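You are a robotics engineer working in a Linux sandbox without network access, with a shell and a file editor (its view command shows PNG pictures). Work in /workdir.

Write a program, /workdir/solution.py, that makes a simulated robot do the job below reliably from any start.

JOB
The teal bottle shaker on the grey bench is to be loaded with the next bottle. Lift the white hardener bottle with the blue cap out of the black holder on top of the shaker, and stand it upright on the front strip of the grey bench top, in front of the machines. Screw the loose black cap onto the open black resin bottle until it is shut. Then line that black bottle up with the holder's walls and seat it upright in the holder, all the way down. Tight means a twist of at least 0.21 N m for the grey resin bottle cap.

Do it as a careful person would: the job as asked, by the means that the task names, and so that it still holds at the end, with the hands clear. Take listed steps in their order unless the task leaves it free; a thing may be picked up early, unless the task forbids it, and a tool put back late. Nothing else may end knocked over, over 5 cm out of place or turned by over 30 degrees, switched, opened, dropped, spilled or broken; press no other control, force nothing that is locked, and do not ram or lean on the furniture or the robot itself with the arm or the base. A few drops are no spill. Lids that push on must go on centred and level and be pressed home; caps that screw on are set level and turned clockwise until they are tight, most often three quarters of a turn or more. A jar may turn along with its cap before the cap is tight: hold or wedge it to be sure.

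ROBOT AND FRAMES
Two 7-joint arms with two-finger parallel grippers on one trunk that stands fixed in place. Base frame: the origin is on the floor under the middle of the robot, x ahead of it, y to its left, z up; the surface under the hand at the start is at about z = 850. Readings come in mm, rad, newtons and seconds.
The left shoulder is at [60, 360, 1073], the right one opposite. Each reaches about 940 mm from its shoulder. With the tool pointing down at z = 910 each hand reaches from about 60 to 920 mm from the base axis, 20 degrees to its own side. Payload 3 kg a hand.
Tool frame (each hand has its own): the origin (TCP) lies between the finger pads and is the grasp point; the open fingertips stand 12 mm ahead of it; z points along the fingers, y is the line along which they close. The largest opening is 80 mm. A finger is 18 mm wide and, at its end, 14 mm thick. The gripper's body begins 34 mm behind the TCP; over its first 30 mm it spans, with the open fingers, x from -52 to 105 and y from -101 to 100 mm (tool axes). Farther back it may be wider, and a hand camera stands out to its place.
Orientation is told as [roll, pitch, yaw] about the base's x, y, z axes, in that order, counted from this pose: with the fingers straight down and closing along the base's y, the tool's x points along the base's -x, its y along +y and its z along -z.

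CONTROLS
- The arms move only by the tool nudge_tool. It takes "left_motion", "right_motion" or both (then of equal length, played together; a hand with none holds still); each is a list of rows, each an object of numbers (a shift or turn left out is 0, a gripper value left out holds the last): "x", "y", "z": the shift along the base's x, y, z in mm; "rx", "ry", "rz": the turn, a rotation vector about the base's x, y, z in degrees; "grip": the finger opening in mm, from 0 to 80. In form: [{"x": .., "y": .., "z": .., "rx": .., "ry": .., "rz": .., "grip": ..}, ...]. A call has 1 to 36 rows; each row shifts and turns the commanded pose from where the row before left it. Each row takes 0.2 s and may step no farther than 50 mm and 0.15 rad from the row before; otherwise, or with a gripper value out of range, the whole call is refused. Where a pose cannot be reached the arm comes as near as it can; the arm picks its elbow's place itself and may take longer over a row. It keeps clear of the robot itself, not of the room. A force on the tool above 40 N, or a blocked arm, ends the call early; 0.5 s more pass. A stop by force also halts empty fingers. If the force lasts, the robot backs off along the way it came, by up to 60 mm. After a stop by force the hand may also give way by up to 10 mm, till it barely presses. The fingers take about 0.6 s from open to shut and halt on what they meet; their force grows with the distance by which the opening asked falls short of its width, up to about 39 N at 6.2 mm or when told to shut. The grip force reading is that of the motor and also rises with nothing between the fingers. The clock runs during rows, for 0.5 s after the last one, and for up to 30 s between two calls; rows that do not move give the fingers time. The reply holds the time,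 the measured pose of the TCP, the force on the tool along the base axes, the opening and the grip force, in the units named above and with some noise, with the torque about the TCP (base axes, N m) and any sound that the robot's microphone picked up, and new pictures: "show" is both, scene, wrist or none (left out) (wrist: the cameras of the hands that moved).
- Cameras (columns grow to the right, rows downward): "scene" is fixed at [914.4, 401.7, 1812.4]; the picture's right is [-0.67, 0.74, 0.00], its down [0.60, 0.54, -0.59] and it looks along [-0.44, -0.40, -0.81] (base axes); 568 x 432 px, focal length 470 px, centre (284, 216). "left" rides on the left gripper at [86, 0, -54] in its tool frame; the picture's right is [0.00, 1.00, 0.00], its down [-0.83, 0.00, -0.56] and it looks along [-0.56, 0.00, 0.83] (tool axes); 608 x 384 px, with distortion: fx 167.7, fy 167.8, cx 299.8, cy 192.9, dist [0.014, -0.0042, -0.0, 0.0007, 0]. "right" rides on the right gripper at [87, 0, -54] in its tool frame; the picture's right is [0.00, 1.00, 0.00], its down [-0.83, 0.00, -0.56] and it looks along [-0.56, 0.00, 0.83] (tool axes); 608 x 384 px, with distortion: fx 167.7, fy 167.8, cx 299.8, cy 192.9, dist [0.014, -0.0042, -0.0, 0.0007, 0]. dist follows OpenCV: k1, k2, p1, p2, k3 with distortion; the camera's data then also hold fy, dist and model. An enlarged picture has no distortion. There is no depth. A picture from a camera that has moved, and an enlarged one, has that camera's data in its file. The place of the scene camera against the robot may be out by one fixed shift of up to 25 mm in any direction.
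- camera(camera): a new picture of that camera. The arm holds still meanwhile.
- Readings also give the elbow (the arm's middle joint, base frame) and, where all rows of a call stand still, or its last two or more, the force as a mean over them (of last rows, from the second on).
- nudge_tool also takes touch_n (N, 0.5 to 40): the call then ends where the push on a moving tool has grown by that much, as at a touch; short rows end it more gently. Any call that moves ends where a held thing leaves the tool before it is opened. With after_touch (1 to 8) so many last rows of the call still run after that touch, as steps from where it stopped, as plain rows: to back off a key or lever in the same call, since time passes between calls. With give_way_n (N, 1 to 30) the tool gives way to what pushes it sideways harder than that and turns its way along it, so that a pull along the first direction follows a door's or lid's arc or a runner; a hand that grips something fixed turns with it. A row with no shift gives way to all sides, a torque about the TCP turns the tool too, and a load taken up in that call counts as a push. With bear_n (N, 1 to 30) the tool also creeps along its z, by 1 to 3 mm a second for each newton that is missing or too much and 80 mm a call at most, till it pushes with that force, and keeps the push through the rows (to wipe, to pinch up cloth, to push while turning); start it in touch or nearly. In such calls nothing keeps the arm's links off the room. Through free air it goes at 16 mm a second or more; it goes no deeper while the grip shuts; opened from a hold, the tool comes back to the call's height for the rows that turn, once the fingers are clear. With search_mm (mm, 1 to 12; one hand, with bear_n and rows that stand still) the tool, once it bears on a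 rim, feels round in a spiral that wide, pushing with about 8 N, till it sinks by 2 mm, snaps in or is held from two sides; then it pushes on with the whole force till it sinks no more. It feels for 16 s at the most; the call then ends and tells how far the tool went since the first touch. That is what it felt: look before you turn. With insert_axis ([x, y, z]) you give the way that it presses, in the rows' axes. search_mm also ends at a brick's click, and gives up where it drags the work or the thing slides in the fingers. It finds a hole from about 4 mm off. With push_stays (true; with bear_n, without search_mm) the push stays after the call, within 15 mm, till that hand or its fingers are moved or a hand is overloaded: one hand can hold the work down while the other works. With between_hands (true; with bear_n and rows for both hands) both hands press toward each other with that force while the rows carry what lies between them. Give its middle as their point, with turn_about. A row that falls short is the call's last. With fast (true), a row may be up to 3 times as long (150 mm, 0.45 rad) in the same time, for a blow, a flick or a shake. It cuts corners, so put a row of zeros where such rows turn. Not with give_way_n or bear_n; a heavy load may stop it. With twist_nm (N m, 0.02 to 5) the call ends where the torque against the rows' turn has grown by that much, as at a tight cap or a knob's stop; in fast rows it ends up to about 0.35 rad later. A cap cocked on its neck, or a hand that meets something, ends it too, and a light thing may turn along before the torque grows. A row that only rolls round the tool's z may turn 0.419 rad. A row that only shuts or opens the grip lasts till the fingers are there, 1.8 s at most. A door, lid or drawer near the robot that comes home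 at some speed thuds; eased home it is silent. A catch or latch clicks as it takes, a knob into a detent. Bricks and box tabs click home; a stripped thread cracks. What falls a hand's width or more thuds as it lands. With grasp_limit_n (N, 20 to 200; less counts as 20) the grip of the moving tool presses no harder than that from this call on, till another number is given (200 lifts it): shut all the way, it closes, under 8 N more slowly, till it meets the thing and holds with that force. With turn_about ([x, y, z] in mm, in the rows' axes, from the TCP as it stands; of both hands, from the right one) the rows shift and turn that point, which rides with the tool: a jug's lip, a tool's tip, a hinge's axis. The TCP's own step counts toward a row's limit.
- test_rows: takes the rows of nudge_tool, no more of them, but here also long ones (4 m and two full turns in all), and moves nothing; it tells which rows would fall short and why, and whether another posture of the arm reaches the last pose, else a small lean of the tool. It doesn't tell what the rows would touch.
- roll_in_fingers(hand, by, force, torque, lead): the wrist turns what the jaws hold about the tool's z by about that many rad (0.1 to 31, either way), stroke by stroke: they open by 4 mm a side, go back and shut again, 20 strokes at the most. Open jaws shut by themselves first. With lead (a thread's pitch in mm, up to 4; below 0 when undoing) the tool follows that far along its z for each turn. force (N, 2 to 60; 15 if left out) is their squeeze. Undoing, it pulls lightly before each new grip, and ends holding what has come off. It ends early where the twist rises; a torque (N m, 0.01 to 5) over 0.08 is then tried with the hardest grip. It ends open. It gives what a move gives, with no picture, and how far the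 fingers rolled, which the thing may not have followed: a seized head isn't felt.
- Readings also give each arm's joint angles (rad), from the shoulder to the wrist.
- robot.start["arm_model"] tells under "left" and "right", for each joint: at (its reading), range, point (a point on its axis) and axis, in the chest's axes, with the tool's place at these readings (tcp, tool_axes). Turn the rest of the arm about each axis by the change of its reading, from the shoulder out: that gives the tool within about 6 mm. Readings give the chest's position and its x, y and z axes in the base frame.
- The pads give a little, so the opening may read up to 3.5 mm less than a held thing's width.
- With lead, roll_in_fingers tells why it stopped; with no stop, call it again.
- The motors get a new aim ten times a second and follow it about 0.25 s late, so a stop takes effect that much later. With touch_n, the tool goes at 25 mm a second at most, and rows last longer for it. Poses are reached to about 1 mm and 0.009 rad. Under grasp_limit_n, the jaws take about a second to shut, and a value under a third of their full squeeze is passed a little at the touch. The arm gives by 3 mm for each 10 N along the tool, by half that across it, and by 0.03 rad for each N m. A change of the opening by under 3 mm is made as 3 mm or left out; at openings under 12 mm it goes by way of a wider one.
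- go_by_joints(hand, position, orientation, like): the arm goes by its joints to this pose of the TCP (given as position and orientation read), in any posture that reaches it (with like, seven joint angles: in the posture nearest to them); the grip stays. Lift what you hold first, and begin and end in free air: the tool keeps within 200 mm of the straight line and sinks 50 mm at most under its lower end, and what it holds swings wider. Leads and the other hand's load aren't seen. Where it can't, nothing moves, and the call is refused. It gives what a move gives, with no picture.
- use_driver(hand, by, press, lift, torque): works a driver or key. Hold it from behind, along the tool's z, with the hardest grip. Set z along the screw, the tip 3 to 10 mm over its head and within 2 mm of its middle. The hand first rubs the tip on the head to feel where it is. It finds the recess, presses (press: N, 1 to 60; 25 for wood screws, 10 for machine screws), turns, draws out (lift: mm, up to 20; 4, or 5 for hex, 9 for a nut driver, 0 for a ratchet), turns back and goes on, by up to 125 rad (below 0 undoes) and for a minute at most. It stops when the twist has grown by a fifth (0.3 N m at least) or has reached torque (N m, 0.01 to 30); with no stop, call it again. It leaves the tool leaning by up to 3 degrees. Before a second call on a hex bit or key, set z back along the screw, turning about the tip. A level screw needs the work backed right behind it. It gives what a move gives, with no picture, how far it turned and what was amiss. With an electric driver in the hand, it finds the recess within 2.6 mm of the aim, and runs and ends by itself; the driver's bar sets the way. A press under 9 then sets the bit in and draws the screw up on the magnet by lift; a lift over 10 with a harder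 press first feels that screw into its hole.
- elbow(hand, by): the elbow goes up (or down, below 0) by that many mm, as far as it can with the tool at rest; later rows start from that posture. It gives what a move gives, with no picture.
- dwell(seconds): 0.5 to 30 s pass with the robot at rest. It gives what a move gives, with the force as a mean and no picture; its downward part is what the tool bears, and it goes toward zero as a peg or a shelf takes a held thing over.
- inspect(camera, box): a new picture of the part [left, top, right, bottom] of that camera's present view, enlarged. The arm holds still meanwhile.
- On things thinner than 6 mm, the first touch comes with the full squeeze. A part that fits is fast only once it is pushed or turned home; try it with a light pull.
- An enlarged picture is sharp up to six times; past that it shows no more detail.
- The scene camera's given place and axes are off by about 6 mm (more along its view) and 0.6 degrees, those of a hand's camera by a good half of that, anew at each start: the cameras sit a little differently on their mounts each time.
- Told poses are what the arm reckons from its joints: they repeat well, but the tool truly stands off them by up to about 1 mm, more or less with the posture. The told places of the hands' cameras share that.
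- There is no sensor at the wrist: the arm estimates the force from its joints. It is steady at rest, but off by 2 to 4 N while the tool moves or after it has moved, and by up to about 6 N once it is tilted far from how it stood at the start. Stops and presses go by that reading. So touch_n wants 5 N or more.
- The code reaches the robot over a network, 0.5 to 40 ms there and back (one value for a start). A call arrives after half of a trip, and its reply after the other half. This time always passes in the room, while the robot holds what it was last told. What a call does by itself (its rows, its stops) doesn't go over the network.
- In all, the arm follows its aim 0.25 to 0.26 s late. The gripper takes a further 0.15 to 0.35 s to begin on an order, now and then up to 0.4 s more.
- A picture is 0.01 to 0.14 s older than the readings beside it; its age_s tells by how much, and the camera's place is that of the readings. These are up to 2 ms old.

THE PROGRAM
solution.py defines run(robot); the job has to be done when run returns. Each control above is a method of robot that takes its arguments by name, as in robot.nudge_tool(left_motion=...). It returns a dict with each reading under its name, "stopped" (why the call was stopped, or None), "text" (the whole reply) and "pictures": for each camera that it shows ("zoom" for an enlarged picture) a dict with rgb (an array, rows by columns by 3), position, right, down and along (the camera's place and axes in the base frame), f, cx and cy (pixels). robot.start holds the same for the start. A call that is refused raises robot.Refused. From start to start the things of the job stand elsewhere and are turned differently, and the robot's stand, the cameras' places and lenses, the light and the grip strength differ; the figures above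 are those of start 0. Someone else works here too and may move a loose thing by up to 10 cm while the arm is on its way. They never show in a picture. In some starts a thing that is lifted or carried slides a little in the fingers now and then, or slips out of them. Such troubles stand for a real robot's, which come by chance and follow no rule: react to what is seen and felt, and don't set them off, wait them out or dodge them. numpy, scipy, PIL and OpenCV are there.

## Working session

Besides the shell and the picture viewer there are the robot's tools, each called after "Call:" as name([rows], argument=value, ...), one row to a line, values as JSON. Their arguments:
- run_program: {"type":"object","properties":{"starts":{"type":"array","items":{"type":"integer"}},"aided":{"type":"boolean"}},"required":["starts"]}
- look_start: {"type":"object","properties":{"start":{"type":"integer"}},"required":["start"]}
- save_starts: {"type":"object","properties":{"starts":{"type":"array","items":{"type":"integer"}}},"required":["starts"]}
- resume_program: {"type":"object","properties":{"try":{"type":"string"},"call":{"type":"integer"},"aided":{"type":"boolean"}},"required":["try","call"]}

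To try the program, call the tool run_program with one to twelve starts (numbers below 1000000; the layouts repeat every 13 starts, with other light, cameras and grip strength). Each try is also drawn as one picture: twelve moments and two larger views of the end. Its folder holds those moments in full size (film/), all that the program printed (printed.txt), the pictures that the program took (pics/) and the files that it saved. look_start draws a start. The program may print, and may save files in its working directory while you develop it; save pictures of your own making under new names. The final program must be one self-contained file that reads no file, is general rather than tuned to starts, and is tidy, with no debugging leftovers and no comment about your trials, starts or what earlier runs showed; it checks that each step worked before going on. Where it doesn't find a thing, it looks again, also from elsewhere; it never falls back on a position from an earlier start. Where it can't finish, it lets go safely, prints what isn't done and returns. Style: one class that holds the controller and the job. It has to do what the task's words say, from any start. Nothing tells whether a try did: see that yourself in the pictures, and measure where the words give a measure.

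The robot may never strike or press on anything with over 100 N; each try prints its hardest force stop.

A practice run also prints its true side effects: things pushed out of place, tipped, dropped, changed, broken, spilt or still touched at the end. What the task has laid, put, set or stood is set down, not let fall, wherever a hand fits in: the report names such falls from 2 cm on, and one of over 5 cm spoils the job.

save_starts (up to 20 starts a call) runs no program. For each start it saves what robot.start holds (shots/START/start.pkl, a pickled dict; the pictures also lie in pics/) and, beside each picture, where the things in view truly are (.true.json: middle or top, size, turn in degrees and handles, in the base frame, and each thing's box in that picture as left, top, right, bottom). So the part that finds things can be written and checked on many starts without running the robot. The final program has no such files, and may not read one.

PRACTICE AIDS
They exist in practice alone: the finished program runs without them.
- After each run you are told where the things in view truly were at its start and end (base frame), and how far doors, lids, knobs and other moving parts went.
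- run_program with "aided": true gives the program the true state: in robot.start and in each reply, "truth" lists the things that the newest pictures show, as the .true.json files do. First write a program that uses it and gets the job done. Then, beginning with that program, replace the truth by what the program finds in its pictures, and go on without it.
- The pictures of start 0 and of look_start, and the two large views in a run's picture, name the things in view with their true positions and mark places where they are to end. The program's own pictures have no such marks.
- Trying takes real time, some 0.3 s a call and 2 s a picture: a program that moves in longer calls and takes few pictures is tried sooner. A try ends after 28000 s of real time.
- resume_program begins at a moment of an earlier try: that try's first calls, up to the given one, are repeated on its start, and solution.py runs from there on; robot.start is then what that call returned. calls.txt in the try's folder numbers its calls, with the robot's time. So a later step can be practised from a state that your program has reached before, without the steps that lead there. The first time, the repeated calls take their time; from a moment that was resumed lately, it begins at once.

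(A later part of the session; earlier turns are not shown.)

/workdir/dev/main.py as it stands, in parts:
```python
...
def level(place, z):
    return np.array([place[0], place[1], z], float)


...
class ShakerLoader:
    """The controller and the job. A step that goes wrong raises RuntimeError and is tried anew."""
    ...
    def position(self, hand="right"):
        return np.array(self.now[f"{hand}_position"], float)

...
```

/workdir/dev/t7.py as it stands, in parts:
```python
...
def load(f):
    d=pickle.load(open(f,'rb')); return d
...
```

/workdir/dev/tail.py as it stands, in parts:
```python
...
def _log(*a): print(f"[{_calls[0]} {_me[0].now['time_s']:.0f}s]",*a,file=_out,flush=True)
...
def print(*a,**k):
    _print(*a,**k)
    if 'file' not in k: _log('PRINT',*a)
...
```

```bash
cd /workdir && cat dev/mk.sh dev/tail.py dev/inj_resume.py dev/state.py dev/inj_flip.py dev/inj_drop.py; ls dev; ls; ls runs 2>/dev/null | tail -5
```

```text
#!/bin/bash
# dev/mk.sh final | dev [inject.py]
cd /workdir; if [ "$1" = final ]; then cp dev/main.py solution.py; else cat dev/main.py dev/tail.py $2 > solution.py; fi; python -m py_compile solution.py; python -m pyflakes dev/main.py 2>/dev/null; rm -rf __pycache__; wc -l solution.py; awk 'length>100{print FILENAME": "FNR" long"}' dev/main.py


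# ======== dev logging (not part of the final program)
import pickle, inspect as _insp
_out=open('log.txt','w'); _n=[0]; _me=[None]; _truth={}; _calls=[0]
_NAMES={'the black cap':'grey resin bottle cap','the hardener':'hardener bottle','the resin bottle':'grey resin bottle','the holder':'bottle shaker holder'}
np.set_printoptions(precision=1,suppress=True,linewidth=200)
def _where():
    return '>'.join(f.function for f in reversed(_insp.stack(0)[2:]) if f.function in vars(ShakerLoader) and f.function not in('run','attempt','call','rows','enlarge','move'))
def _log(*a): print(f"[{_calls[0]} {_me[0].now['time_s']:.0f}s]",*a,file=_out,flush=True)
_print=print
def print(*a,**k):
    _print(*a,**k)
    if 'file' not in k: _log('PRINT',*a)
_fit=fit
def fit(view,shape,foot,axes,slack,reach):
    r=_fit(view,shape,foot,axes,slack,reach); _n[0]+=1
    t=_truth.get(_NAMES[shape.name]); e=''
    if t:
        c=np.array(t['centre'],float); c[2]=t.get('foot_top_z',[946])[0]; e=f"err {r.held_at-shape.hold*UP-c} ttilt {t.get('tilt')}"
    w=_where()
    _log(f"fit{_n[0]} {w} {shape.name[4:]} {r.foot} d0 {r.foot-foot} tilt {tilt(r.axes):.1f} sup {r.support:.2f}",e)
    pickle.dump(dict(pic=view.picture,mount=_me[0].mount,shape=vars(shape),foot0=foot,axes0=axes,slack=slack,reach=reach,foot=r.foot,axes=r.axes,truth=t,where=w,tcp=_me[0].position(),wide=_me[0].wide),open(f'f{_n[0]:03d}.pkl','wb'))
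    return r
_cal=calibrate
def calibrate(things):
    m,w=_cal(things); _log('mount',m[:3],np.degrees(m[3:]).round(2).tolist(),'worst %.2f'%w,[len(t) for t in things]); return m,w
_lab=label_bearing
def label_bearing(b):
    r=_lab(b); t=_truth.get('grey resin bottle'); _log('label',r,t and t['yaw']-90); return r
_fs=free_spot
def free_spot(view,near,avoid):
    r=_fs(view,near,avoid); t=_truth.get('resin bench front edge'); _log('spot',r,t and t['top']); pickle.dump(dict(pic=view.picture,mount=_me[0].mount,near=near,avoid=avoid),open(f'spot{_calls[0]}.pkl','wb')); return r
_last={}; _held=[None,None]
class _Spy:
    def __init__(s,robot): s.r=robot; s.start=robot.start; s.Refused=robot.Refused
    def __getattr__(s,control):
        def f(**k):
            me=_me[0]; _calls[0]+=1
            if 'INJECT' in globals(): INJECT(me,s.r,control,k,_where())
            r=getattr(s.r,control)(**k); me.now.update(r)
            if control=='camera': me.wide=r['pictures']['right']
            for t in r.get('truth') or []:
                n=t['name']; _truth[n]=t
                if n not in('grey resin bottle','grey resin bottle cap','hardener bottle'): continue
                c=np.array(t['centre'])
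                if me.load is not None and _NAMES[me.load.shape.name]==n:
                    o=np.r_[c-me.position(),t['tilt']]; _last.pop(n,None)
                    if n.endswith("cap"): o[3]=0
                    if _held[0]==n and np.abs(o-_held[1]).max()>3.5: _log('SLID',n,o,'was',_held[1],'tcp',me.position())
                    if _held[0]!=n or np.abs(o-_held[1]).max()>3.5: _held[:]=n,o
                elif not (n.endswith('cap') and me.bottle.shape is not OPEN_BOTTLE):
                    if n in _last and np.abs(c-_last[n]).max()>3.5: _log('NOW',n,c,'was',_last[n],'tilt',t['tilt'])
                    _last[n]=c
            if me.load is None: _held[0]=None
            else: _last.pop(_NAMES[me.load.shape.name],None)
            ex=[l[:110] for l in r['text'].split('\n') if l and not l.startswith(('left_','right_','chest','time','head pan')) and 'joints allow' not in l and control not in('camera','inspect')]
            if ex: _log(control,_where(),me.position(),'w',me.now['right_grip_width'],ex)
            return r
        return f
def run(robot):
    _me[0]=ShakerLoader(_Spy(robot)); _me[0].run()

# resume in seat_bottle after the resin bottle's slip: STATE = {bottle start place: (mount, X0, Y0)}
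def _survey(self):
    tcp=self.position(); key=min(STATE,key=lambda k: apart(k,tcp)); m,X0,Y0=STATE[key]
    self.left_parked=list(self.now["left_joint angles"]); self.mount=np.r_[m[:3],np.radians(m[3:])]
    self.bottle.place=level(tcp,850); self.bottle.shape=SHUT_BOTTLE; self.cap.place=np.array([X0-10.,Y0-610,850])
    self.holder=np.array([X0+230.,Y0-550,946]); self.strip_x=X0; self.hardener.place=np.array([X0+1.,Y0-122,850]); self.unloaded=True
ShakerLoader.survey=_survey
ShakerLoader.shut_bottle=lambda self: None
_uh=ShakerLoader.unload_hardener; _first=[1]
def _unload(self):
    if _first: _first.pop(); return
    _uh(self)
ShakerLoader.unload_hardener=_unload
def INJECT(me,robot,control,k,where):
    if 'drag' in where and control=='nudge_tool': _log('R',where.split('drag')[-1],me.position(),np.round(me.now['right_joint angles'],2).tolist(),me.now['right_grip_width'],me.now['right_contact_force'])
STATE={(589,-120):([-2.2,-2.1,2.4,-0.11,-0.04,0.13],560,360),(564,-86):([-2.7,3.5,0.7,0.27,0.26,-0.14],560,360)}

# resume after the cap's slip on start 214
def _survey(self):
    self.left_parked=list(self.now["left_joint angles"]); self.mount=np.array(MOUNT)
    self.bottle.place=np.array([640.,-98,850]); self.cap.place=np.array([600.,-250,850])
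    self.holder=np.array([840.,-190,946]); self.strip_x=611; self.hardener.place=np.array([612.,239,850])
ShakerLoader.survey=_survey
_uh=ShakerLoader.unload_hardener; _first=[1]
def _unload(self):
    if _first: _first.pop(); return
    _uh(self)
ShakerLoader.unload_hardener=_unload
def INJECT(me,robot,control,k,where):
    if 'turn_cap_over' in where and control!='camera' and control!='inspect': _log('L',where.split('>')[-1],me.position('left'),np.round(me.now['left_joint angles'],2).tolist(),me.now['left_grip_width'])
MOUNT= [3.4085578532582304, -1.2288560921379807, 2.9867564323943165, 0.002372475879970308, -0.002258820162303996, -0.007648915424471375]

# drops a chosen load some seconds after its lift-off
_inj={}
def INJECT(me,robot,control,k,where):
    if 'rng' not in _inj:
        rng=_inj['rng']=np.random.default_rng(int(abs(sum(robot.start['right_position'])*1000+sum(robot.start['left_position'])*77)))
        _inj['who']=WHO[rng.integers(len(WHO))]; _inj['t']=rng.uniform(*WHEN); _log('INJ plan',_inj['who'],_inj['t'])
    if _inj.get('done'):
        if STOP and control!='dwell' and me.load is None and _inj['done']==1:
            robot.dwell(seconds=4); me.now.update(robot.nudge_tool(right_motion=[{'grip':80}])); _inj['done']=2
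            me.rise(); r=robot.camera(camera='scene'); r2=robot.camera(camera='right')
            for t in r['truth']+r2['truth']:
                if t['name'] in('grey resin bottle','hardener bottle'): _print('AFTER',t['name'],t['centre'],'tilt',t.get('tilt'))
            raise KeyboardInterrupt
        return
    if me.load is None or control!='nudge_tool' or 'right_motion' not in k or me.load is not getattr(me,_inj['who']): return
    t0=_inj.setdefault('t0',me.now['time_s']); rows=k['right_motion']
    n=int((_inj['t']-(me.now['time_s']-t0))/0.2)
    if n<len(rows):
        k['right_motion']=rows[:max(n,0)]+[{'grip':50},{},{},{'grip':0},{},{}]; k.pop('touch_n',None); _inj['done']=1
        _print('INJ drop',_inj['who'],round(_inj['t'],1),where)
_run0=run
def run(robot):
    try: _run0(robot)
    except KeyboardInterrupt: pass
base.py
e1.py
e2.py
e3.py
e4.py
e5.py
e6.py
e7.py
e8.py
e9.py
fv.py
inj_drop.py
inj_flip.py
inj_resume.py
inj_swing.py
kin.py
main.py
main_v1.py
main_v2.py
main_v3.py
main_v4.py
meas.py
mk.sh
out.sh
prof.pkl
prof.py
rp.py
sheet.py
state.py
sum.py
t1.py
t2.py
t3.py
t4.py
t5.py
t6.py
t7.py
t8.py
tail.py
vis.py
dev
pics
runs
shots
solution.py
start0
summ.py
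v
024_start421
024_start422
024_start423
025_start420
026_start403
```

```bash
cd /workdir && cat dev/inj_resume.py dev/state.py > /tmp/i.py; dev/mk.sh dev /tmp/i.py
```

```text
1078 solution.py
```

Call:
resume_program(try="024_start420", call=137, aided=true)

```text
start 420: the program ran to its end; ended at 329 s after 78 calls; force stops 0; side effects: none; picture: runs/027_start420/film.png
truly, at the start (base frame, mm): hardener bottle middle [790.0, -190.0, 1020.0], turned 90.0 degrees; resin bench front edge top [560.0, 360.0, 850.0], turned -90.0 degrees; grey resin bottle middle [564.0, -86.0, 934.0], turned -156.0 degrees; ultrasonic cleaner lid middle [804.0, 130.0, 1005.0], turned to -0.0 degrees (shut 0.0, open 95.0); hardener bottle cap middle [790.0, -190.0, 1087.0], turned 90.0 degrees; ultrasonic cleaner power switch middle [724.0, 200.0, 902.0], turned to -7.0 degrees (shut -7.0, open 7.0); ultrasonic cleaner clean button middle [724.0, 155.0, 898.0], slid to -0.0 (shut 0.0, open 3.0); curing chamber door middle [712.0, 466.0, 1044.0], turned to 0.0 degrees (shut 0.0, open 110.0); sooty hot end middle [570.0, 150.0, 873.0], turned -90.0 degrees; grey resin bottle cap middle [550.0, -250.0, 860.0], turned 90.0 degrees; sooty hot end middle [570.0, 80.0, 873.0], turned -90.0 degrees; bottle shaker mix button middle [695.0, -175.0, 898.0], slid to -0.0 (shut 0.0, open 3.0); bottle shaker holder middle [790.0, -190.0, 960.0], slid to -0.0 (shut -8.0, open 8.0); bottle shaker power switch middle [695.0, -135.0, 902.0], turned to -7.0 degrees (shut -7.0, open 7.0); stirring stick middle [696.0, -460.0, 920.0], turned 90.0 degrees
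truly, at the end (base frame, mm): hardener bottle middle [564.0, 237.0, 924.0], turned 126.0 degrees; resin bench front edge top [560.0, 360.0, 850.0], turned -90.0 degrees; grey resin bottle middle [789.0, -190.0, 1030.0], turned -90.0 degrees; bottle shaker holder well top [790.0, -190.0, 946.0], turned -90.0 degrees; hardener bottle cap middle [564.0, 237.0, 991.0], turned 126.0 degrees; sooty hot end middle [570.0, 150.0, 873.0], turned -90.0 degrees; sooty hot end middle [570.0, 80.0, 873.0], turned -90.0 degrees; ultrasonic cleaner lid middle [804.0, 130.0, 1005.0], turned to -0.0 degrees (shut 0.0, open 95.0); ultrasonic cleaner clean button middle [724.0, 155.0, 898.0], slid to -0.0 (shut 0.0, open 3.0); ultrasonic cleaner power switch middle [724.0, 200.0, 902.0], turned to -7.0 degrees (shut -7.0, open 7.0); curing chamber door middle [712.0, 466.0, 1044.0], turned to 0.0 degrees (shut 0.0, open 110.0); washed resin rabbit middle [564.0, 510.0, 882.0], turned -90.0 degrees
truly, parts that move: ultrasonic cleaner lid turns from 0 (shut) to 95 (open) degrees: -0 at the start, -0 to -0 on the way, -0 at the end; ultrasonic cleaner power switch turns from -7 (shut) to 7 (open) degrees: -7 at the start, -7 to -7 on the way, -7 at the end; ultrasonic cleaner clean button slides from 0 (shut) to 3 (open) mm: -0 at the start, -0 to -0 on the way, -0 at the end; curing chamber door turns from 0 (shut) to 110 (open) degrees: 0 at the start, 0 to 0 on the way, 0 at the end; bottle shaker mix button slides from 0 (shut) to 3 (open) mm: -0 at the start, -0 to -0 on the way, -0 at the end; bottle shaker holder slides from -8 (shut) to 8 (open) mm: -0 at the start, -0 to 0.2 on the way, 0.2 at the end; bottle shaker power switch turns from -7 (shut) to 7 (open) degrees: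 -7 at the start, -7 to -7 on the way, -7 at the end; vacuum pot power switch turns from -7 (shut) to 7 (open) degrees: -7 at the start, -7 to -7 on the way, -7 at the end
The shaker is loaded.
```

Call:
resume_program(try="023_start403", call=136, aided=true)

```text
start 403: the program ran to its end; ended at 406 s after 119 calls; force stops 0; side effects: none; picture: runs/028_start403/film.png
truly, at the start (base frame, mm): hardener bottle middle [789.0, -198.0, 1020.0], turned -97.0 degrees; resin bench front edge top [560.0, 360.0, 850.0], turned -90.0 degrees; grey resin bottle middle [589.0, -120.0, 934.0], turned 54.0 degrees; hardener bottle cap middle [789.0, -198.0, 1087.0], turned -97.0 degrees; ultrasonic cleaner lid middle [804.0, 130.0, 1005.0], turned to -0.0 degrees (shut 0.0, open 95.0); sooty hot end middle [570.0, 150.0, 873.0], turned -90.0 degrees; sooty hot end middle [570.0, 80.0, 873.0], turned -90.0 degrees; grey resin bottle cap middle [550.0, -250.0, 860.0], turned 90.0 degrees; ultrasonic cleaner clean button middle [724.0, 155.0, 898.0], slid to -0.0 (shut 0.0, open 3.0); ultrasonic cleaner power switch middle [723.0, 200.0, 902.0], turned to -7.0 degrees (shut -7.0, open 7.0); bottle shaker holder middle [790.0, -190.0, 960.0], slid to -0.0 (shut -8.0, open 8.0); bottle shaker mix button middle [695.0, -175.0, 898.0], slid to -0.0 (shut 0.0, open 3.0); bottle shaker power switch middle [695.0, -135.0, 902.0], turned to -7.0 degrees (shut -7.0, open 7.0); bottle shaker plug middle [740.0, -345.0, 882.0], turned 90.0 degrees; stirring stick middle [696.0, -460.0, 920.0], turned 90.0 degrees; stirrer pot middle [680.0, -460.0, 890.0], turned 90.0 degrees
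truly, at the end (base frame, mm): hardener bottle middle [560.0, 238.0, 924.0], turned -59.0 degrees; resin bench front edge top [560.0, 360.0, 850.0], turned -90.0 degrees; grey resin bottle middle [791.0, -190.0, 1030.0], turned -178.0 degrees; bottle shaker holder well top [790.0, -190.0, 946.0], turned -90.0 degrees; hardener bottle cap middle [560.0, 238.0, 991.0], turned -59.0 degrees; sooty hot end middle [570.0, 150.0, 873.0], turned -90.0 degrees; sooty hot end middle [561.0, 84.0, 873.0], turned -81.0 degrees; ultrasonic cleaner lid middle [804.0, 130.0, 1005.0], turned to -0.0 degrees (shut 0.0, open 95.0); ultrasonic cleaner clean button middle [724.0, 155.0, 898.0], slid to -0.0 (shut 0.0, open 3.0); ultrasonic cleaner power switch middle [723.0, 200.0, 902.0], turned to -7.0 degrees (shut -7.0, open 7.0); curing chamber door middle [712.0, 466.0, 1044.0], turned to 0.0 degrees (shut 0.0, open 110.0); washed resin rabbit middle [564.0, 510.0, 882.0], turned -90.0 degrees
truly, parts that move: ultrasonic cleaner lid turns from 0 (shut) to 95 (open) degrees: -0 at the start, -0 to -0 on the way, -0 at the end; ultrasonic cleaner clean button slides from 0 (shut) to 3 (open) mm: -0 at the start, -0 to -0 on the way, -0 at the end; ultrasonic cleaner power switch turns from -7 (shut) to 7 (open) degrees: -7 at the start, -7 to -7 on the way, -7 at the end; bottle shaker holder slides from -8 (shut) to 8 (open) mm: -0 at the start, -0.1 to -0 on the way, -0.1 at the end; bottle shaker mix button slides from 0 (shut) to 3 (open) mm: -0 at the start, -0 to -0 on the way, -0 at the end; bottle shaker power switch turns from -7 (shut) to 7 (open) degrees: -7 at the start, -7 to -7 on the way, -7 at the end; vacuum pot power switch turns from -7 (shut) to 7 (open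) degrees: -7 at the start, -7 to -7 on the way, -7 at the end; resin bench fourth top drawer slides from 0 (shut) to 360 (open) mm: 0 at the start, 0 to 0 on the way, 0 at the end
The shaker is loaded.
```

```bash
cd /workdir && for r in 027_start420 028_start403; do echo == $r; grep -v ' fit' runs/$r/log.txt | cut -c1-220 | head -60; done; ls runs/023_start403; grep -o 'sooty hot end middle[^;]*' runs/023_start403/*.txt | head
```

```text
== 027_start420
[12 212s] R >travel [ 513.  -113.1 1230. ] [0.67, -0.35, -0.15, 2.14, -0.07, 1.01, 0.05] 80.1 [-0.3, 0.8, -0.5]
[13 216s] R >travel [ 611.8 -167.6 1184.7] [0.48, -0.18, -0.1, 2.15, -0.32, 0.71, 0.57] 80.1 [-1.2, 1.6, -3.3]
[14 219s] R >grip [ 611.8 -168.   956. ] [0.42, 0.16, -0.14, 2.35, -0.76, 0.18, 1.01] 80.1 [1.1, 1.0, -1.6]
[15 221s] R >lower_to_touch [ 611.7 -167.5  956.2] [0.42, 0.16, -0.14, 2.35, -0.76, 0.18, 1.01] 0.0 [0.5, 0.3, -2.4]
[15 223s] nudge_tool seat_bottle>raise_bottle>drag>lower_to_touch [ 611.3 -167.3  935.3] w 0.0 ['stopped in row 11 (right hand): the force on the tool changed by as much as was asked; the commanded pose now ']
[16 223s] R  [ 611.3 -167.3  935.3] [0.45, 0.21, -0.18, 2.34, -0.85, 0.14, 1.1] 0.0 [0.6, -0.3, -0.1]
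[16 227s] NOW grey resin bottle [ 592. -204.  886.] was [ 610. -183.  885.] tilt 90
[17 227s] R  [ 575.  -207.9  934.2] [0.45, 0.11, -0.27, 2.48, -1.0, 0.08, 1.18] 0.0 [-2.4, 2.6, 3.4]
[18 228s] R  [ 575.2 -207.9  961.6] [0.43, 0.03, -0.22, 2.5, -0.83, 0.14, 1.0] 0.0 [1.3, -1.3, -1.7]
[19 229s] R >release>grip [ 575.3 -208.   965.4] [0.43, 0.02, -0.22, 2.51, -0.81, 0.14, 0.99] 0.0 [-1.0, -0.2, -2.2]
[31 254s] NOW grey resin bottle [ 593. -203.  948.] was [ 594. -202.  886.] tilt 90
[32 255s] NOW grey resin bottle [ 567. -197.  948.] was [ 593. -203.  948.] tilt 90
[33 257s] NOW grey resin bottle [ 558. -200.  947.] was [ 567. -197.  948.] tilt 90
[34 260s] NOW grey resin bottle [ 565. -198.  948.] was [ 558. -200.  947.] tilt 90
[35 263s] NOW grey resin bottle [ 565. -196.  964.] was [ 565. -198.  948.] tilt 0
[36 267s] NOW grey resin bottle [ 565. -196.  934.] was [ 565. -196.  964.] tilt 0
[36 267s] nudge_tool seat_bottle>raise_bottle>lower_to_touch [ 560.7 -189.6  925.5] w 71.1 ['stopped in row 14 (right hand): the force on the tool changed by as much as was asked; the commanded pose now ']
[48 285s] label None -139.0
[53 292s] label -138.83420672994285 -139.0
[69 320s] nudge_tool seat_bottle>put_down>lower_onto>lower_to_touch [ 792.  -189.2 1105.2] w 39.5 ['stopped in row 32 (right hand): the force on the tool changed by as much as was asked; the commanded pose now ']
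[78 329s] PRINT The shaker is loaded.
== 028_start403
[11 208s] R >travel [ 533.  -146.2 1230.4] [0.17, -0.35, 0.22, 2.13, 0.11, 1.0, -0.08] 80.0 [-0.9, -2.0, -0.2]
[12 212s] R >travel [ 673.4  -39.3 1184.1] [0.17, 0.18, 0.39, 1.72, -0.44, 0.85, 0.77] 80.0 [0.5, -0.7, -2.0]
[13 215s] R >grip [673.8 -39.2 957.5] [0.27, 0.43, 0.22, 1.93, -0.8, 0.43, 1.13] 80.0 [1.5, -1.7, -0.6]
[14 217s] R >lower_to_touch [672.9 -38.8 957.3] [0.28, 0.43, 0.22, 1.93, -0.81, 0.43, 1.14] 0.0 [1.7, -1.6, -1.4]
[14 220s] NOW grey resin bottle [666. -26. 885.] was [670. -28. 886.] tilt 90
[14 220s] nudge_tool seat_bottle>raise_bottle>drag>lower_to_touch [673.6 -38.8 934.8] w 0.0 ['stopped in row 12 (right hand): the force on the tool changed by as much as was asked; the commanded pose now ']
[15 220s] R  [673.6 -38.8 934.8] [0.3, 0.47, 0.18, 1.92, -0.86, 0.4, 1.18] 0.0 [1.1, -1.7, 0.5]
[15 223s] NOW grey resin bottle [640. -17. 886.] was [666. -26. 885.] tilt 90
[16 223s] R  [621.4 -20.3 932.6] [0.38, 0.38, 0.17, 2.05, -0.92, 0.4, 1.32] 0.0 [0.7, -1.0, 2.9]
[17 225s] R >release>grip [621.4 -20.  961.7] [0.35, 0.33, 0.2, 2.05, -0.85, 0.43, 1.25] 0.0 [0.5, -0.6, -1.2]
[26 232s] R >travel [ 612.6  -64.9 1229.9] [0.22, -0.01, 0.27, 1.78, -0.0, 1.02, 0.0] 80.0 [0.3, -0.4, 0.5]
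[27 236s] R >travel [ 641.8  -28.4 1185.4] [0.29, 0.1, 0.29, 1.8, -0.41, 0.84, 0.78] 80.0 [1.3, -1.7, 0.0]
[28 239s] R >grip [641.3 -28.4 955.9] [0.37, 0.37, 0.15, 2.01, -0.82, 0.41, 1.2] 80.0 [1.4, -1.2, -1.3]
[29 241s] R >lower_to_touch [641.3 -28.5 955.9] [0.37, 0.37, 0.15, 2.01, -0.82, 0.41, 1.2] 0.0 [1.3, -1.2, -1.2]
[29 244s] NOW grey resin bottle [631. -14. 885.] was [638. -16. 886.] tilt 90
[29 244s] nudge_tool seat_bottle>raise_bottle>drag>lower_to_touch [641.4 -28.8 934.4] w 0.0 ['stopped in row 11 (right hand): the force on the tool changed by as much as was asked; the commanded pose now ']
[30 244s] R  [641.4 -28.8 934.4] [0.39, 0.4, 0.12, 2.01, -0.87, 0.38, 1.25] 0.0 [0.9, -0.6, 0.1]
[30 247s] NOW grey resin bottle [605.  -3. 886.] was [631. -14. 885.] tilt 90
[31 247s] R  [589.9 -10.  933.8] [0.47, 0.33, 0.11, 2.12, -0.93, 0.39, 1.39] 0.0 [-0.9, -2.6, 3.9]
[32 248s] R  [590.5  -9.6 961.3] [0.45, 0.28, 0.14, 2.12, -0.85, 0.42, 1.3] 0.0 [-0.6, -1.3, 0.2]
[33 249s] R >release>grip [589.8 -10.2 963.6] [0.44, 0.27, 0.14, 2.13, -0.84, 0.43, 1.3] 0.0 [-0.5, -0.5, 0.1]
[40 256s] R >travel [ 582.3  -56.3 1230.4] [0.38, -0.08, 0.14, 1.86, 0.01, 1.01, -0.01] 79.8 [-0.2, -0.9, -0.1]
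[41 260s] R >travel [ 606.6  -14.2 1184.5] [0.4, 0.03, 0.22, 1.88, -0.42, 0.83, 0.85] 79.8 [-0.3, -1.6, -0.8]
[42 263s] R >grip [606.1 -15.7 956.6] [0.45, 0.31, 0.12, 2.09, -0.83, 0.41, 1.26] 79.8 [-0.6, -0.4, -0.6]
[43 265s] R >lower_to_touch [606.2 -15.8 956.7] [0.45, 0.31, 0.12, 2.09, -0.83, 0.41, 1.26] 0.0 [-0.5, -0.3, -0.6]
[43 268s] NOW grey resin bottle [596.   0. 885.] was [603.  -3. 886.] tilt 90
[43 268s] nudge_tool seat_bottle>raise_bottle>drag>lower_to_touch [607.3 -15.9 934. ] w 0.0 ['stopped in row 12 (right hand): the force on the tool changed by as much as was asked; the commanded pose now ']
[44 268s] R  [607.3 -15.9 934. ] [0.47, 0.35, 0.09, 2.08, -0.88, 0.38, 1.32] 0.0 [0.1, -1.3, 0.5]
[44 271s] NOW grey resin bottle [568.  11. 886.] was [596.   0. 885.] tilt 90
[45 271s] R  [554.5   3.4 934.1] [0.54, 0.28, 0.09, 2.18, -0.94, 0.4, 1.45] 0.0 [-1.9, -3.2, 6.5]
[45 273s] NOW grey resin bottle [561.  13. 885.] was [568.  11. 886.] tilt 90
[46 273s] R  [555.1   3.3 961.5] [0.52, 0.22, 0.12, 2.19, -0.86, 0.44, 1.37] 0.0 [-0.2, -1.1, -0.2]
[47 274s] R >release>grip [554.9   3.4 963.6] [0.52, 0.22, 0.12, 2.19, -0.85, 0.44, 1.36] 0.0 [-0.9, -0.7, -0.1]
[58 295s] NOW grey resin bottle [561.  13. 946.] was [562.  13. 885.] tilt 91
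[59 298s] NOW grey resin bottle [ 566. -173.  944.] was [561.  13. 946.] tilt 90
[61 302s] NOW grey resin bottle [ 548. -176.  944.] was [ 563. -173.  944.] tilt 90
[63 309s] NOW grey resin bottle [ 549. -177.  885.] was [ 548. -178.  944.] tilt 90
[63 309s] nudge_tool seat_bottle>raise_bottle>lower_to_touch [ 560.4 -189.2  895.8] w 68.9 ['stopped in row 26 (right hand): the force on the tool changed by as much as was asked; the commanded pose now ']
[77 339s] NOW grey resin bottle [ 548. -178.  946.] was [ 548. -178.  885.] tilt 90
[78 340s] NOW grey resin bottle [ 554. -183.  947.] was [ 548. -178.  946.] tilt 90
[79 344s] NOW grey resin bottle [ 559. -199.  946.] was [ 554. -183.  947.] tilt 91
[80 347s] NOW grey resin bottle [ 568. -196.  947.] was [ 559. -199.  946.] tilt 90
[81 351s] NOW grey resin bottle [ 567. -195.  961.] was [ 568. -196.  947.] tilt 2
[82 354s] NOW grey resin bottle [ 567. -195.  935.] was [ 567. -195.  961.] tilt 2
[82 354s] nudge_tool seat_bottle>raise_bottle>lower_to_touch [ 560.7 -188.8  930.3] w 69.1 ['stopped in row 12 (right hand): the force on the tool changed by as much as was asked; the commanded pose now ']
[94 371s] label -270.3793699551252 -270.0
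[110 398s] nudge_tool seat_bottle>put_down>lower_onto>lower_to_touch [ 790.7 -188.9 1104.3] w 38.9 ['stopped in row 33 (right hand): the force on the tool changed by as much as was asked; the commanded pose now ']
[119 406s] PRINT The shaker is loaded.
calls.txt
film
film.png
pics
printed.txt
solution.py
```

View /workdir/runs/028_start403/film.png

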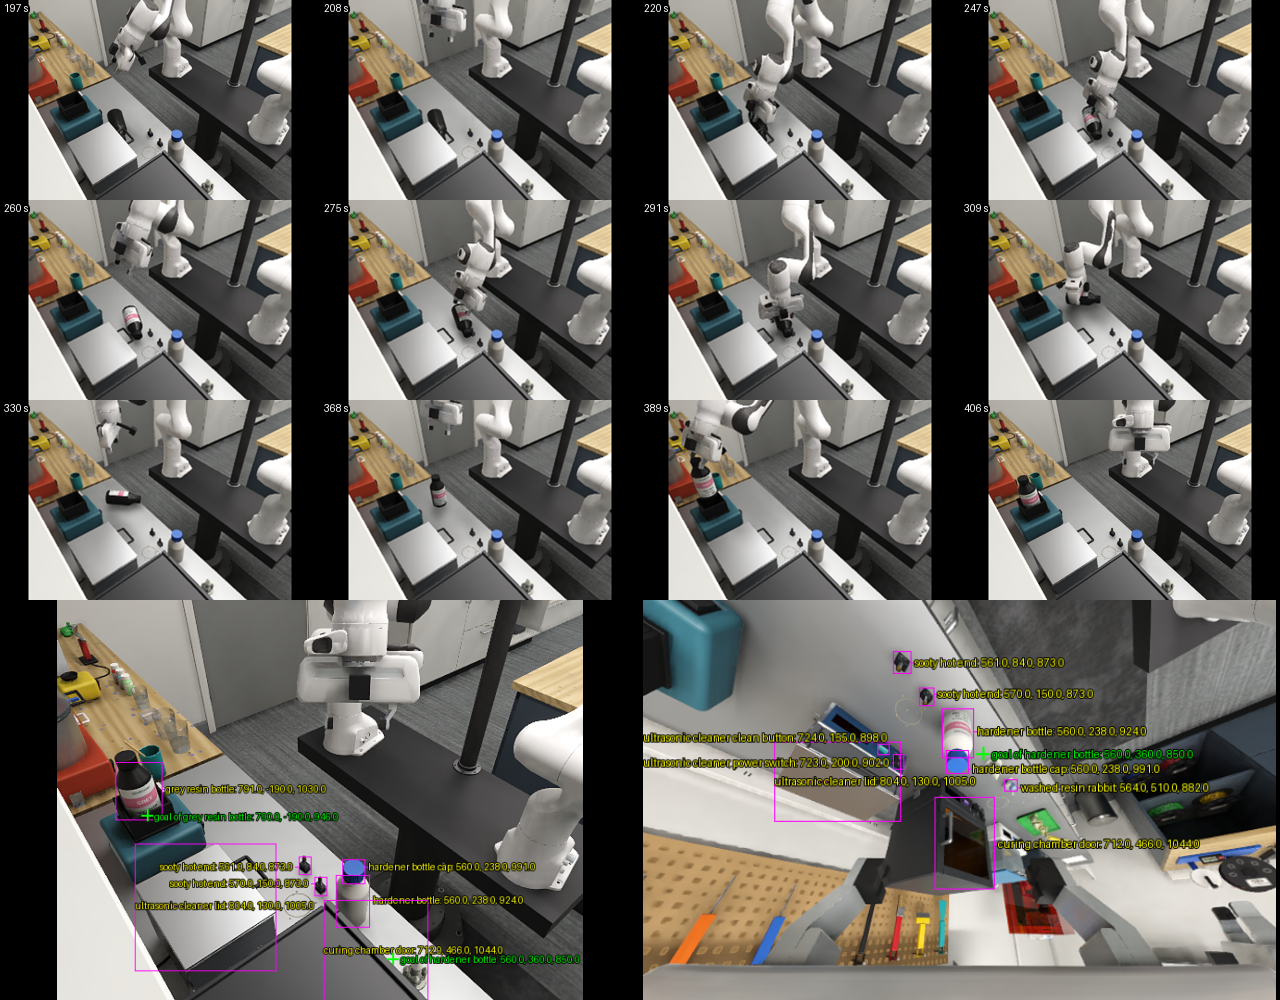

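```bash
cd /workdir && python - <<'E'
import json,glob
f=sorted(glob.glob('shots/*/pics/*scene*.true.json'))[:1]
print(f)
for t in json.load(open(f[0])):
    if isinstance(t,dict) and ('front edge' in t['name'] or 'holder' in t['name']): print(t)
E
ls runs | tr '\n' ' '
```

```text
['shots/0/pics/000_scene.true.json']
002_start4 003_start1 004_start0 005_start8 006_start8 007_start8 008_start1 008_start11 008_start12 008_start2 008_start3 008_start5 009_start104 009_start108 009_start110 009_start111 009_start112 009_start113 009_start114 010_start114 010_start12 010_start5 010_start7 011_start7 012_start7 013_start114 013_start7 014_start110 014_start200 014_start201 014_start202 014_start203 014_start204 014_start205 014_start206 015_start207 015_start208 015_start209 015_start210 015_start211 015_start212 015_start213 015_start214 015_start215 015_start216 016_start214 017_start300 017_start301 017_start302 017_start303 017_start304 017_start305 017_start306 017_start307 017_start308 017_start309 017_start310 017_start311 018_start304 019_start320 019_start321 019_start322 019_start323 019_start324 019_start325 019_start326 019_start327 020_start328 020_start329 020_start330 020_start331 020_start333 020_start334 020_start336 020_start337 021_start329 021_start330 021_start334 021_start336 021_start338 021_start339 021_start340 021_start345 022_start330 022_start338 022_start339 022_start345 023_start400 023_start401 023_start402 023_start403 023_start404 023_start405 023_start406 023_start407 023_start408 023_start409 023_start410 023_start411 024_start412 024_start413 024_start414 024_start415 024_start416 024_start417 024_start418 024_start419 024_start420 024_start421 024_start422 024_start423 025_start420 026_start403 027_start420 028_start403 
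```

```bash
cd /workdir && for r in 022_start339 021_start329 022_start345 020_start329 020_start334 020_start330; do echo == $r; grep -E 'mount|INJ|PRINT|NOW' runs/$r/log.txt | cut -c1-170 | head -9; done
```

```text
== 022_start339
[1 0s] INJ plan cap 4.541030209408183
[32 27s] mount [-2.9 -0.9  3.5] [0.05, -0.39, 0.04] worst 0.24 [4, 4]
[79 93s] PRINT Could not screw the cap onto the resin bottle: the black cap slipped out of the fingers
[105 118s] PRINT Could not screw the cap onto the resin bottle: the black cap is nowhere to be seen standing upright
[128 138s] PRINT Could not screw the cap onto the resin bottle: the black cap is nowhere to be seen standing upright
[151 159s] PRINT Could not screw the cap onto the resin bottle: the black cap is nowhere to be seen standing upright
[174 180s] PRINT Could not screw the cap onto the resin bottle: the black cap is nowhere to be seen standing upright
[174 180s] PRINT Not done: screw the cap onto the resin bottle; seat the resin bottle in the holder; see that the hardener still stands on the strip
== 021_start329
[1 0s] INJ plan cap 4.804578622461843
[32 28s] mount [ 0.1  1.6 -1.1] [0.1, 0.34, 0.16] worst 0.26 [4, 4]
[79 95s] PRINT Could not screw the cap onto the resin bottle: the black cap slipped out of the fingers
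[105 120s] PRINT Could not screw the cap onto the resin bottle: the black cap is nowhere to be seen standing upright
[128 141s] PRINT Could not screw the cap onto the resin bottle: the black cap is nowhere to be seen standing upright
[151 162s] PRINT Could not screw the cap onto the resin bottle: the black cap is nowhere to be seen standing upright
[174 183s] PRINT Could not screw the cap onto the resin bottle: the black cap is nowhere to be seen standing upright
[174 183s] PRINT Not done: screw the cap onto the resin bottle; seat the resin bottle in the holder; see that the hardener still stands on the strip
== 022_start345
[1 0s] INJ plan cap 4.04161314003235
[32 28s] mount [1.4 1.4 5.9] [-0.05, 0.08, 0.19] worst 0.18 [4, 4]
[78 90s] PRINT Could not screw the cap onto the resin bottle: the black cap slipped out of the fingers
[89 102s] PRINT Could not screw the cap onto the resin bottle: there is no room for the hand at the cap
[98 110s] PRINT Could not screw the cap onto the resin bottle: there is no room for the hand at the cap
[107 118s] PRINT Could not screw the cap onto the resin bottle: there is no room for the hand at the cap
[116 126s] PRINT Could not screw the cap onto the resin bottle: there is no room for the hand at the cap
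[117 127s] PRINT Not done: screw the cap onto the resin bottle; seat the resin bottle in the holder; see that the hardener still stands on the strip
== 020_start329
[1 0s] INJ plan cap 5.066077048798315
[32 27s] mount [ 0.2  1.4 -1.1] [0.06, 0.31, 0.21] worst 0.20 [4, 4]
[79 94s] PRINT Could not screw the cap onto the resin bottle: the black cap slipped out of the fingers
[89 104s] PRINT Could not screw the cap onto the resin bottle: there is no room for the hand at the cap
[98 112s] PRINT Could not screw the cap onto the resin bottle: there is no room for the hand at the cap
[107 120s] PRINT Could not screw the cap onto the resin bottle: there is no room for the hand at the cap
[116 127s] PRINT Could not screw the cap onto the resin bottle: there is no room for the hand at the cap
[117 129s] PRINT Not done: screw the cap onto the resin bottle; seat the resin bottle in the holder; see that the hardener still stands on the strip
== 020_start334
[1 0s] INJ plan cap 5.21038538416521
[32 28s] mount [ 2.4 -0.4  4.3] [0.26, 0.13, -0.1] worst 0.22 [4, 4]
[79 94s] PRINT Could not screw the cap onto the resin bottle: the black cap slipped out of the fingers
[98 113s] PRINT Could not screw the cap onto the resin bottle: there is no room for the hand at the cap
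[107 120s] PRINT Could not screw the cap onto the resin bottle: there is no room for the hand at the cap
[116 129s] PRINT Could not screw the cap onto the resin bottle: there is no room for the hand at the cap
[125 136s] PRINT Could not screw the cap onto the resin bottle: there is no room for the hand at the cap
[126 138s] PRINT Not done: screw the cap onto the resin bottle; seat the resin bottle in the holder; see that the hardener still stands on the strip
== 020_start330
[1 0s] INJ plan cap 4.296568602118148
[32 28s] mount [ 2.7 -0.2 -5.5] [-0.02, 0.12, -0.12] worst 0.36 [4, 4]
[79 93s] PRINT Could not screw the cap onto the resin bottle: the black cap slipped out of the fingers
[96 112s] PRINT Could not screw the cap onto the resin bottle: the right hand was stopped: stopped in row 4 (right hand): the force on the tool changed by as much as was 
[109 126s] PRINT Could not screw the cap onto the resin bottle: the right hand was stopped: stopped in row 4 (right hand): the force on the tool changed by as much as was
[122 140s] PRINT Could not screw the cap onto the resin bottle: the right hand was stopped: stopped in row 4 (right hand): the force on the tool changed by as much as was
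[135 154s] PRINT Could not screw the cap onto the resin bottle: the right hand was stopped: stopped in row 4 (right hand): the force on the tool changed by as much as was
[136 157s] PRINT Not done: screw the cap onto the resin bottle; seat the resin bottle in the holder; see that the hardener still stands on the strip
```

```bash
cd /workdir
for r in 022_start339 021_start329 022_start345 020_start329 020_start334 020_start330; do echo == $r; grep -E '^\[(7[6-9]|80) ' runs/$r/log.txt | cut -c1-150 | head -5; grep -E 'spot' runs/$r/log.txt | cut -c1-120 | head -1;  grep -E 'fit.*survey.*resin' runs/$r/log.txt | cut -c1-120 | tail -1; sed -n '78,81p' runs/$r/calls.txt | cut -c1-150; done
```

```text
== 022_start339
[79 93s] SLID grey resin bottle cap [ -34.2   42.8 -184.5    0. ] was [ 0.1 -0.1 -6.2  0. ] tcp [ 617.2 -250.8 1054.5]
[79 93s] nudge_tool shut_bottle>take_from_side>stand_by>travel [ 617.2 -250.8 1054.5] w 0.0 ['heard: thud']
[79 93s] PRINT Could not screw the cap onto the resin bottle: the black cap slipped out of the fingers
[40 36s] spot [611.9 238.1 850. ] [610.0, 360.0, 850.0]
[32 27s] fit10 survey>locate resin bottle [627.9 -99.4 851.6] d0 [-2.  -0.5  1.6] tilt 0.3 sup 0.86 err [-2.5  5.1  1.6]
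78 89.9 s nudge_tool
79 93.4 s nudge_tool
80 95.1 s nudge_tool
81 97.1 s dwell
== 021_start329
[79 95s] SLID grey resin bottle cap [ -38.8   56.2 -184.7    0. ] was [-0.4  0.1 -6.   0. ] tcp [ 560.8 -240.2 1054.7]
[79 95s] nudge_tool shut_bottle>take_from_side>stand_by>travel [ 560.8 -240.2 1054.7] w 0.0 ['heard: thud']
[79 95s] PRINT Could not screw the cap onto the resin bottle: the black cap slipped out of the fingers
[40 37s] spot [560.2 236.2 850. ] [560.0, 360.0, 850.0]
[32 28s] fit10 survey>locate resin bottle [566.2 -88.2 848.6] d0 [ 3.   1.6 -1.4] tilt 0.7 sup 0.90 err [ 0.3 -2.5 -1.4]
78 90.2 s nudge_tool
79 94.9 s nudge_tool
80 96.9 s nudge_tool
81 98.9 s dwell
== 022_start345
[78 90s] SLID grey resin bottle cap [  84.8   -7.  -168.7    0. ] was [ 0.  -0.5 -6.   0. ] tcp [ 499.2 -249.  1038.7]
[78 90s] nudge_tool shut_bottle>pick_cap>pick>rise [ 499.2 -249.  1038.7] w 0.0 ['heard: thud', 'stopped in row 7 (right hand): the held thing left th
[78 90s] PRINT Could not screw the cap onto the resin bottle: the black cap slipped out of the fingers
[40 37s] spot [509.5 235.7 850. ] [510.0, 360.0, 850.0]
[32 28s] fit10 survey>locate resin bottle [ 527.3 -108.   850.7] d0 [-0.2 -1.8  0.7] tilt 0.2 sup 0.86 err [-5.7 -2.4  0
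78 89.9 s nudge_tool
79 91.6 s nudge_tool
80 93.6 s dwell
81 95.5 s nudge_tool
== 020_start329
[79 94s] SLID grey resin bottle cap [  -1.4   83.  -324.8    0. ] was [ 0.2 -0.1 -6.2  0. ] tcp [ 557.4 -228.  1184.8]
[79 94s] nudge_tool shut_bottle>take_from_side>stand_by>travel [ 557.4 -228.  1184.8] w 0.0 ['heard: thud']
[79 94s] PRINT Could not screw the cap onto the resin bottle: the black cap slipped out of the fingers
[40 36s] spot [560.1 236.  850. ] [560.0, 360.0, 850.0]
[32 27s] fit10 survey>locate resin bottle [566.1 -88.2 848.5] d0 [ 3.1  0.8 -1.5] tilt 0.6 sup 0.90 err [ 0.4 -2.4 -1.5]
78 90.0 s nudge_tool
79 93.9 s nudge_tool
80 95.9 s nudge_tool
81 97.9 s dwell
== 020_start334
[79 94s] SLID grey resin bottle cap [  85.8  147.3 -325.8    0. ] was [ 0.2  1.4 -7.1  0. ] tcp [ 510.2 -242.3 1185.8]
[79 94s] nudge_tool shut_bottle>take_from_side>stand_by>travel [ 510.2 -242.3 1185.8] w 0.0 ['heard: thud']
[79 94s] PRINT Could not screw the cap onto the resin bottle: the black cap slipped out of the fingers
[40 37s] spot [510.7 236.5 850. ] [510.0, 360.0, 850.0]
[32 28s] fit10 survey>locate resin bottle [ 512.5 -122.   852.2] d0 [-1.2 -1.5  2.2] tilt 0.3 sup 0.93 err [-1.  -2.4  2
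78 90.5 s nudge_tool
79 94.0 s nudge_tool
80 95.9 s nudge_tool
81 97.9 s dwell
== 020_start330
[79 93s] SLID grey resin bottle cap [  29.2 -166.6 -325.5    0. ] was [-1.2 -2.1 -7.2  0. ] tcp [ 549.8 -298.4 1185.5]
[79 93s] nudge_tool shut_bottle>take_from_side>stand_by>travel [ 549.8 -298.4 1185.5] w 0.0 ['heard: thud']
[79 93s] PRINT Could not screw the cap onto the resin bottle: the black cap slipped out of the fingers
[40 36s] spot [560.5 188.1 850. ] [560.0, 310.0, 850.0]
[32 28s] fit10 survey>locate resin bottle [ 559.9 -168.9  848.5] d0 [ 3.4  1.  -1.5] tilt 0.4 sup 0.86 err [ 5.1 -1.6 -1
78 90.2 s nudge_tool
79 92.7 s nudge_tool
80 94.4 s nudge_tool
81 96.4 s dwell
```

```bash
cd /workdir && cat > dev/inj_cap.py <<'E'

# resume after a cap drop: STATE = {tcp at the drop: (mount, bottle, X0, Y0)}
STATE={(617,-251,1054):([-2.9,-0.9,3.5,0.05,-0.39,0.04],(631,-104),610,360),
(561,-240,1055):([0.1,1.6,-1.1,0.1,0.34,0.16],(565,-86),560,360),
(499,-249,1039):([1.4,1.4,5.9,-0.05,0.08,0.19],(533,-105),510,360),
(557,-228,1185):([0.2,1.4,-1.1,0.06,0.31,0.21],(565,-86),560,360),
(510,-242,1186):([2.4,-0.4,4.3,0.26,0.13,-0.1],(513,-120),510,360),
(550,-298,1185):([2.7,-0.2,-5.5,-0.02,0.12,-0.12],(554,-168),560,310)}
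def _survey(self):
    tcp=self.position(); key=min(STATE,key=lambda k: np.linalg.norm(k-tcp)); m,b,X0,Y0=STATE[key]
    self.left_parked=list(self.now["left_joint angles"]); self.mount=np.r_[m[:3],np.radians(m[3:])]
    self.bottle.place=level(b,850); self.cap.place=level(tcp,850)
    self.holder=np.array([X0+230.,Y0-550,946]); self.strip_x=X0; self.hardener.place=np.array([X0+1.,Y0-122,850]); self.unloaded=True
ShakerLoader.survey=_survey
_uh=ShakerLoader.unload_hardener; _first=[1]
def _unload(self):
    if _first: _first.pop(); return
    _uh(self)
ShakerLoader.unload_hardener=_unload
def _seat(self): pass
ShakerLoader.seat_bottle=_seat
def INJECT(me,robot,control,k,where):
    if 'drag' in where and control=='nudge_tool': _log('R',where.split('drag')[-1],me.position(),np.round(np.degrees(me.now['right_orientation'])),me.now['right_grip_width'],me.now['right_contact_force'])
E
dev/mk.sh dev dev/inj_cap.py
```

```text
1084 solution.py
```

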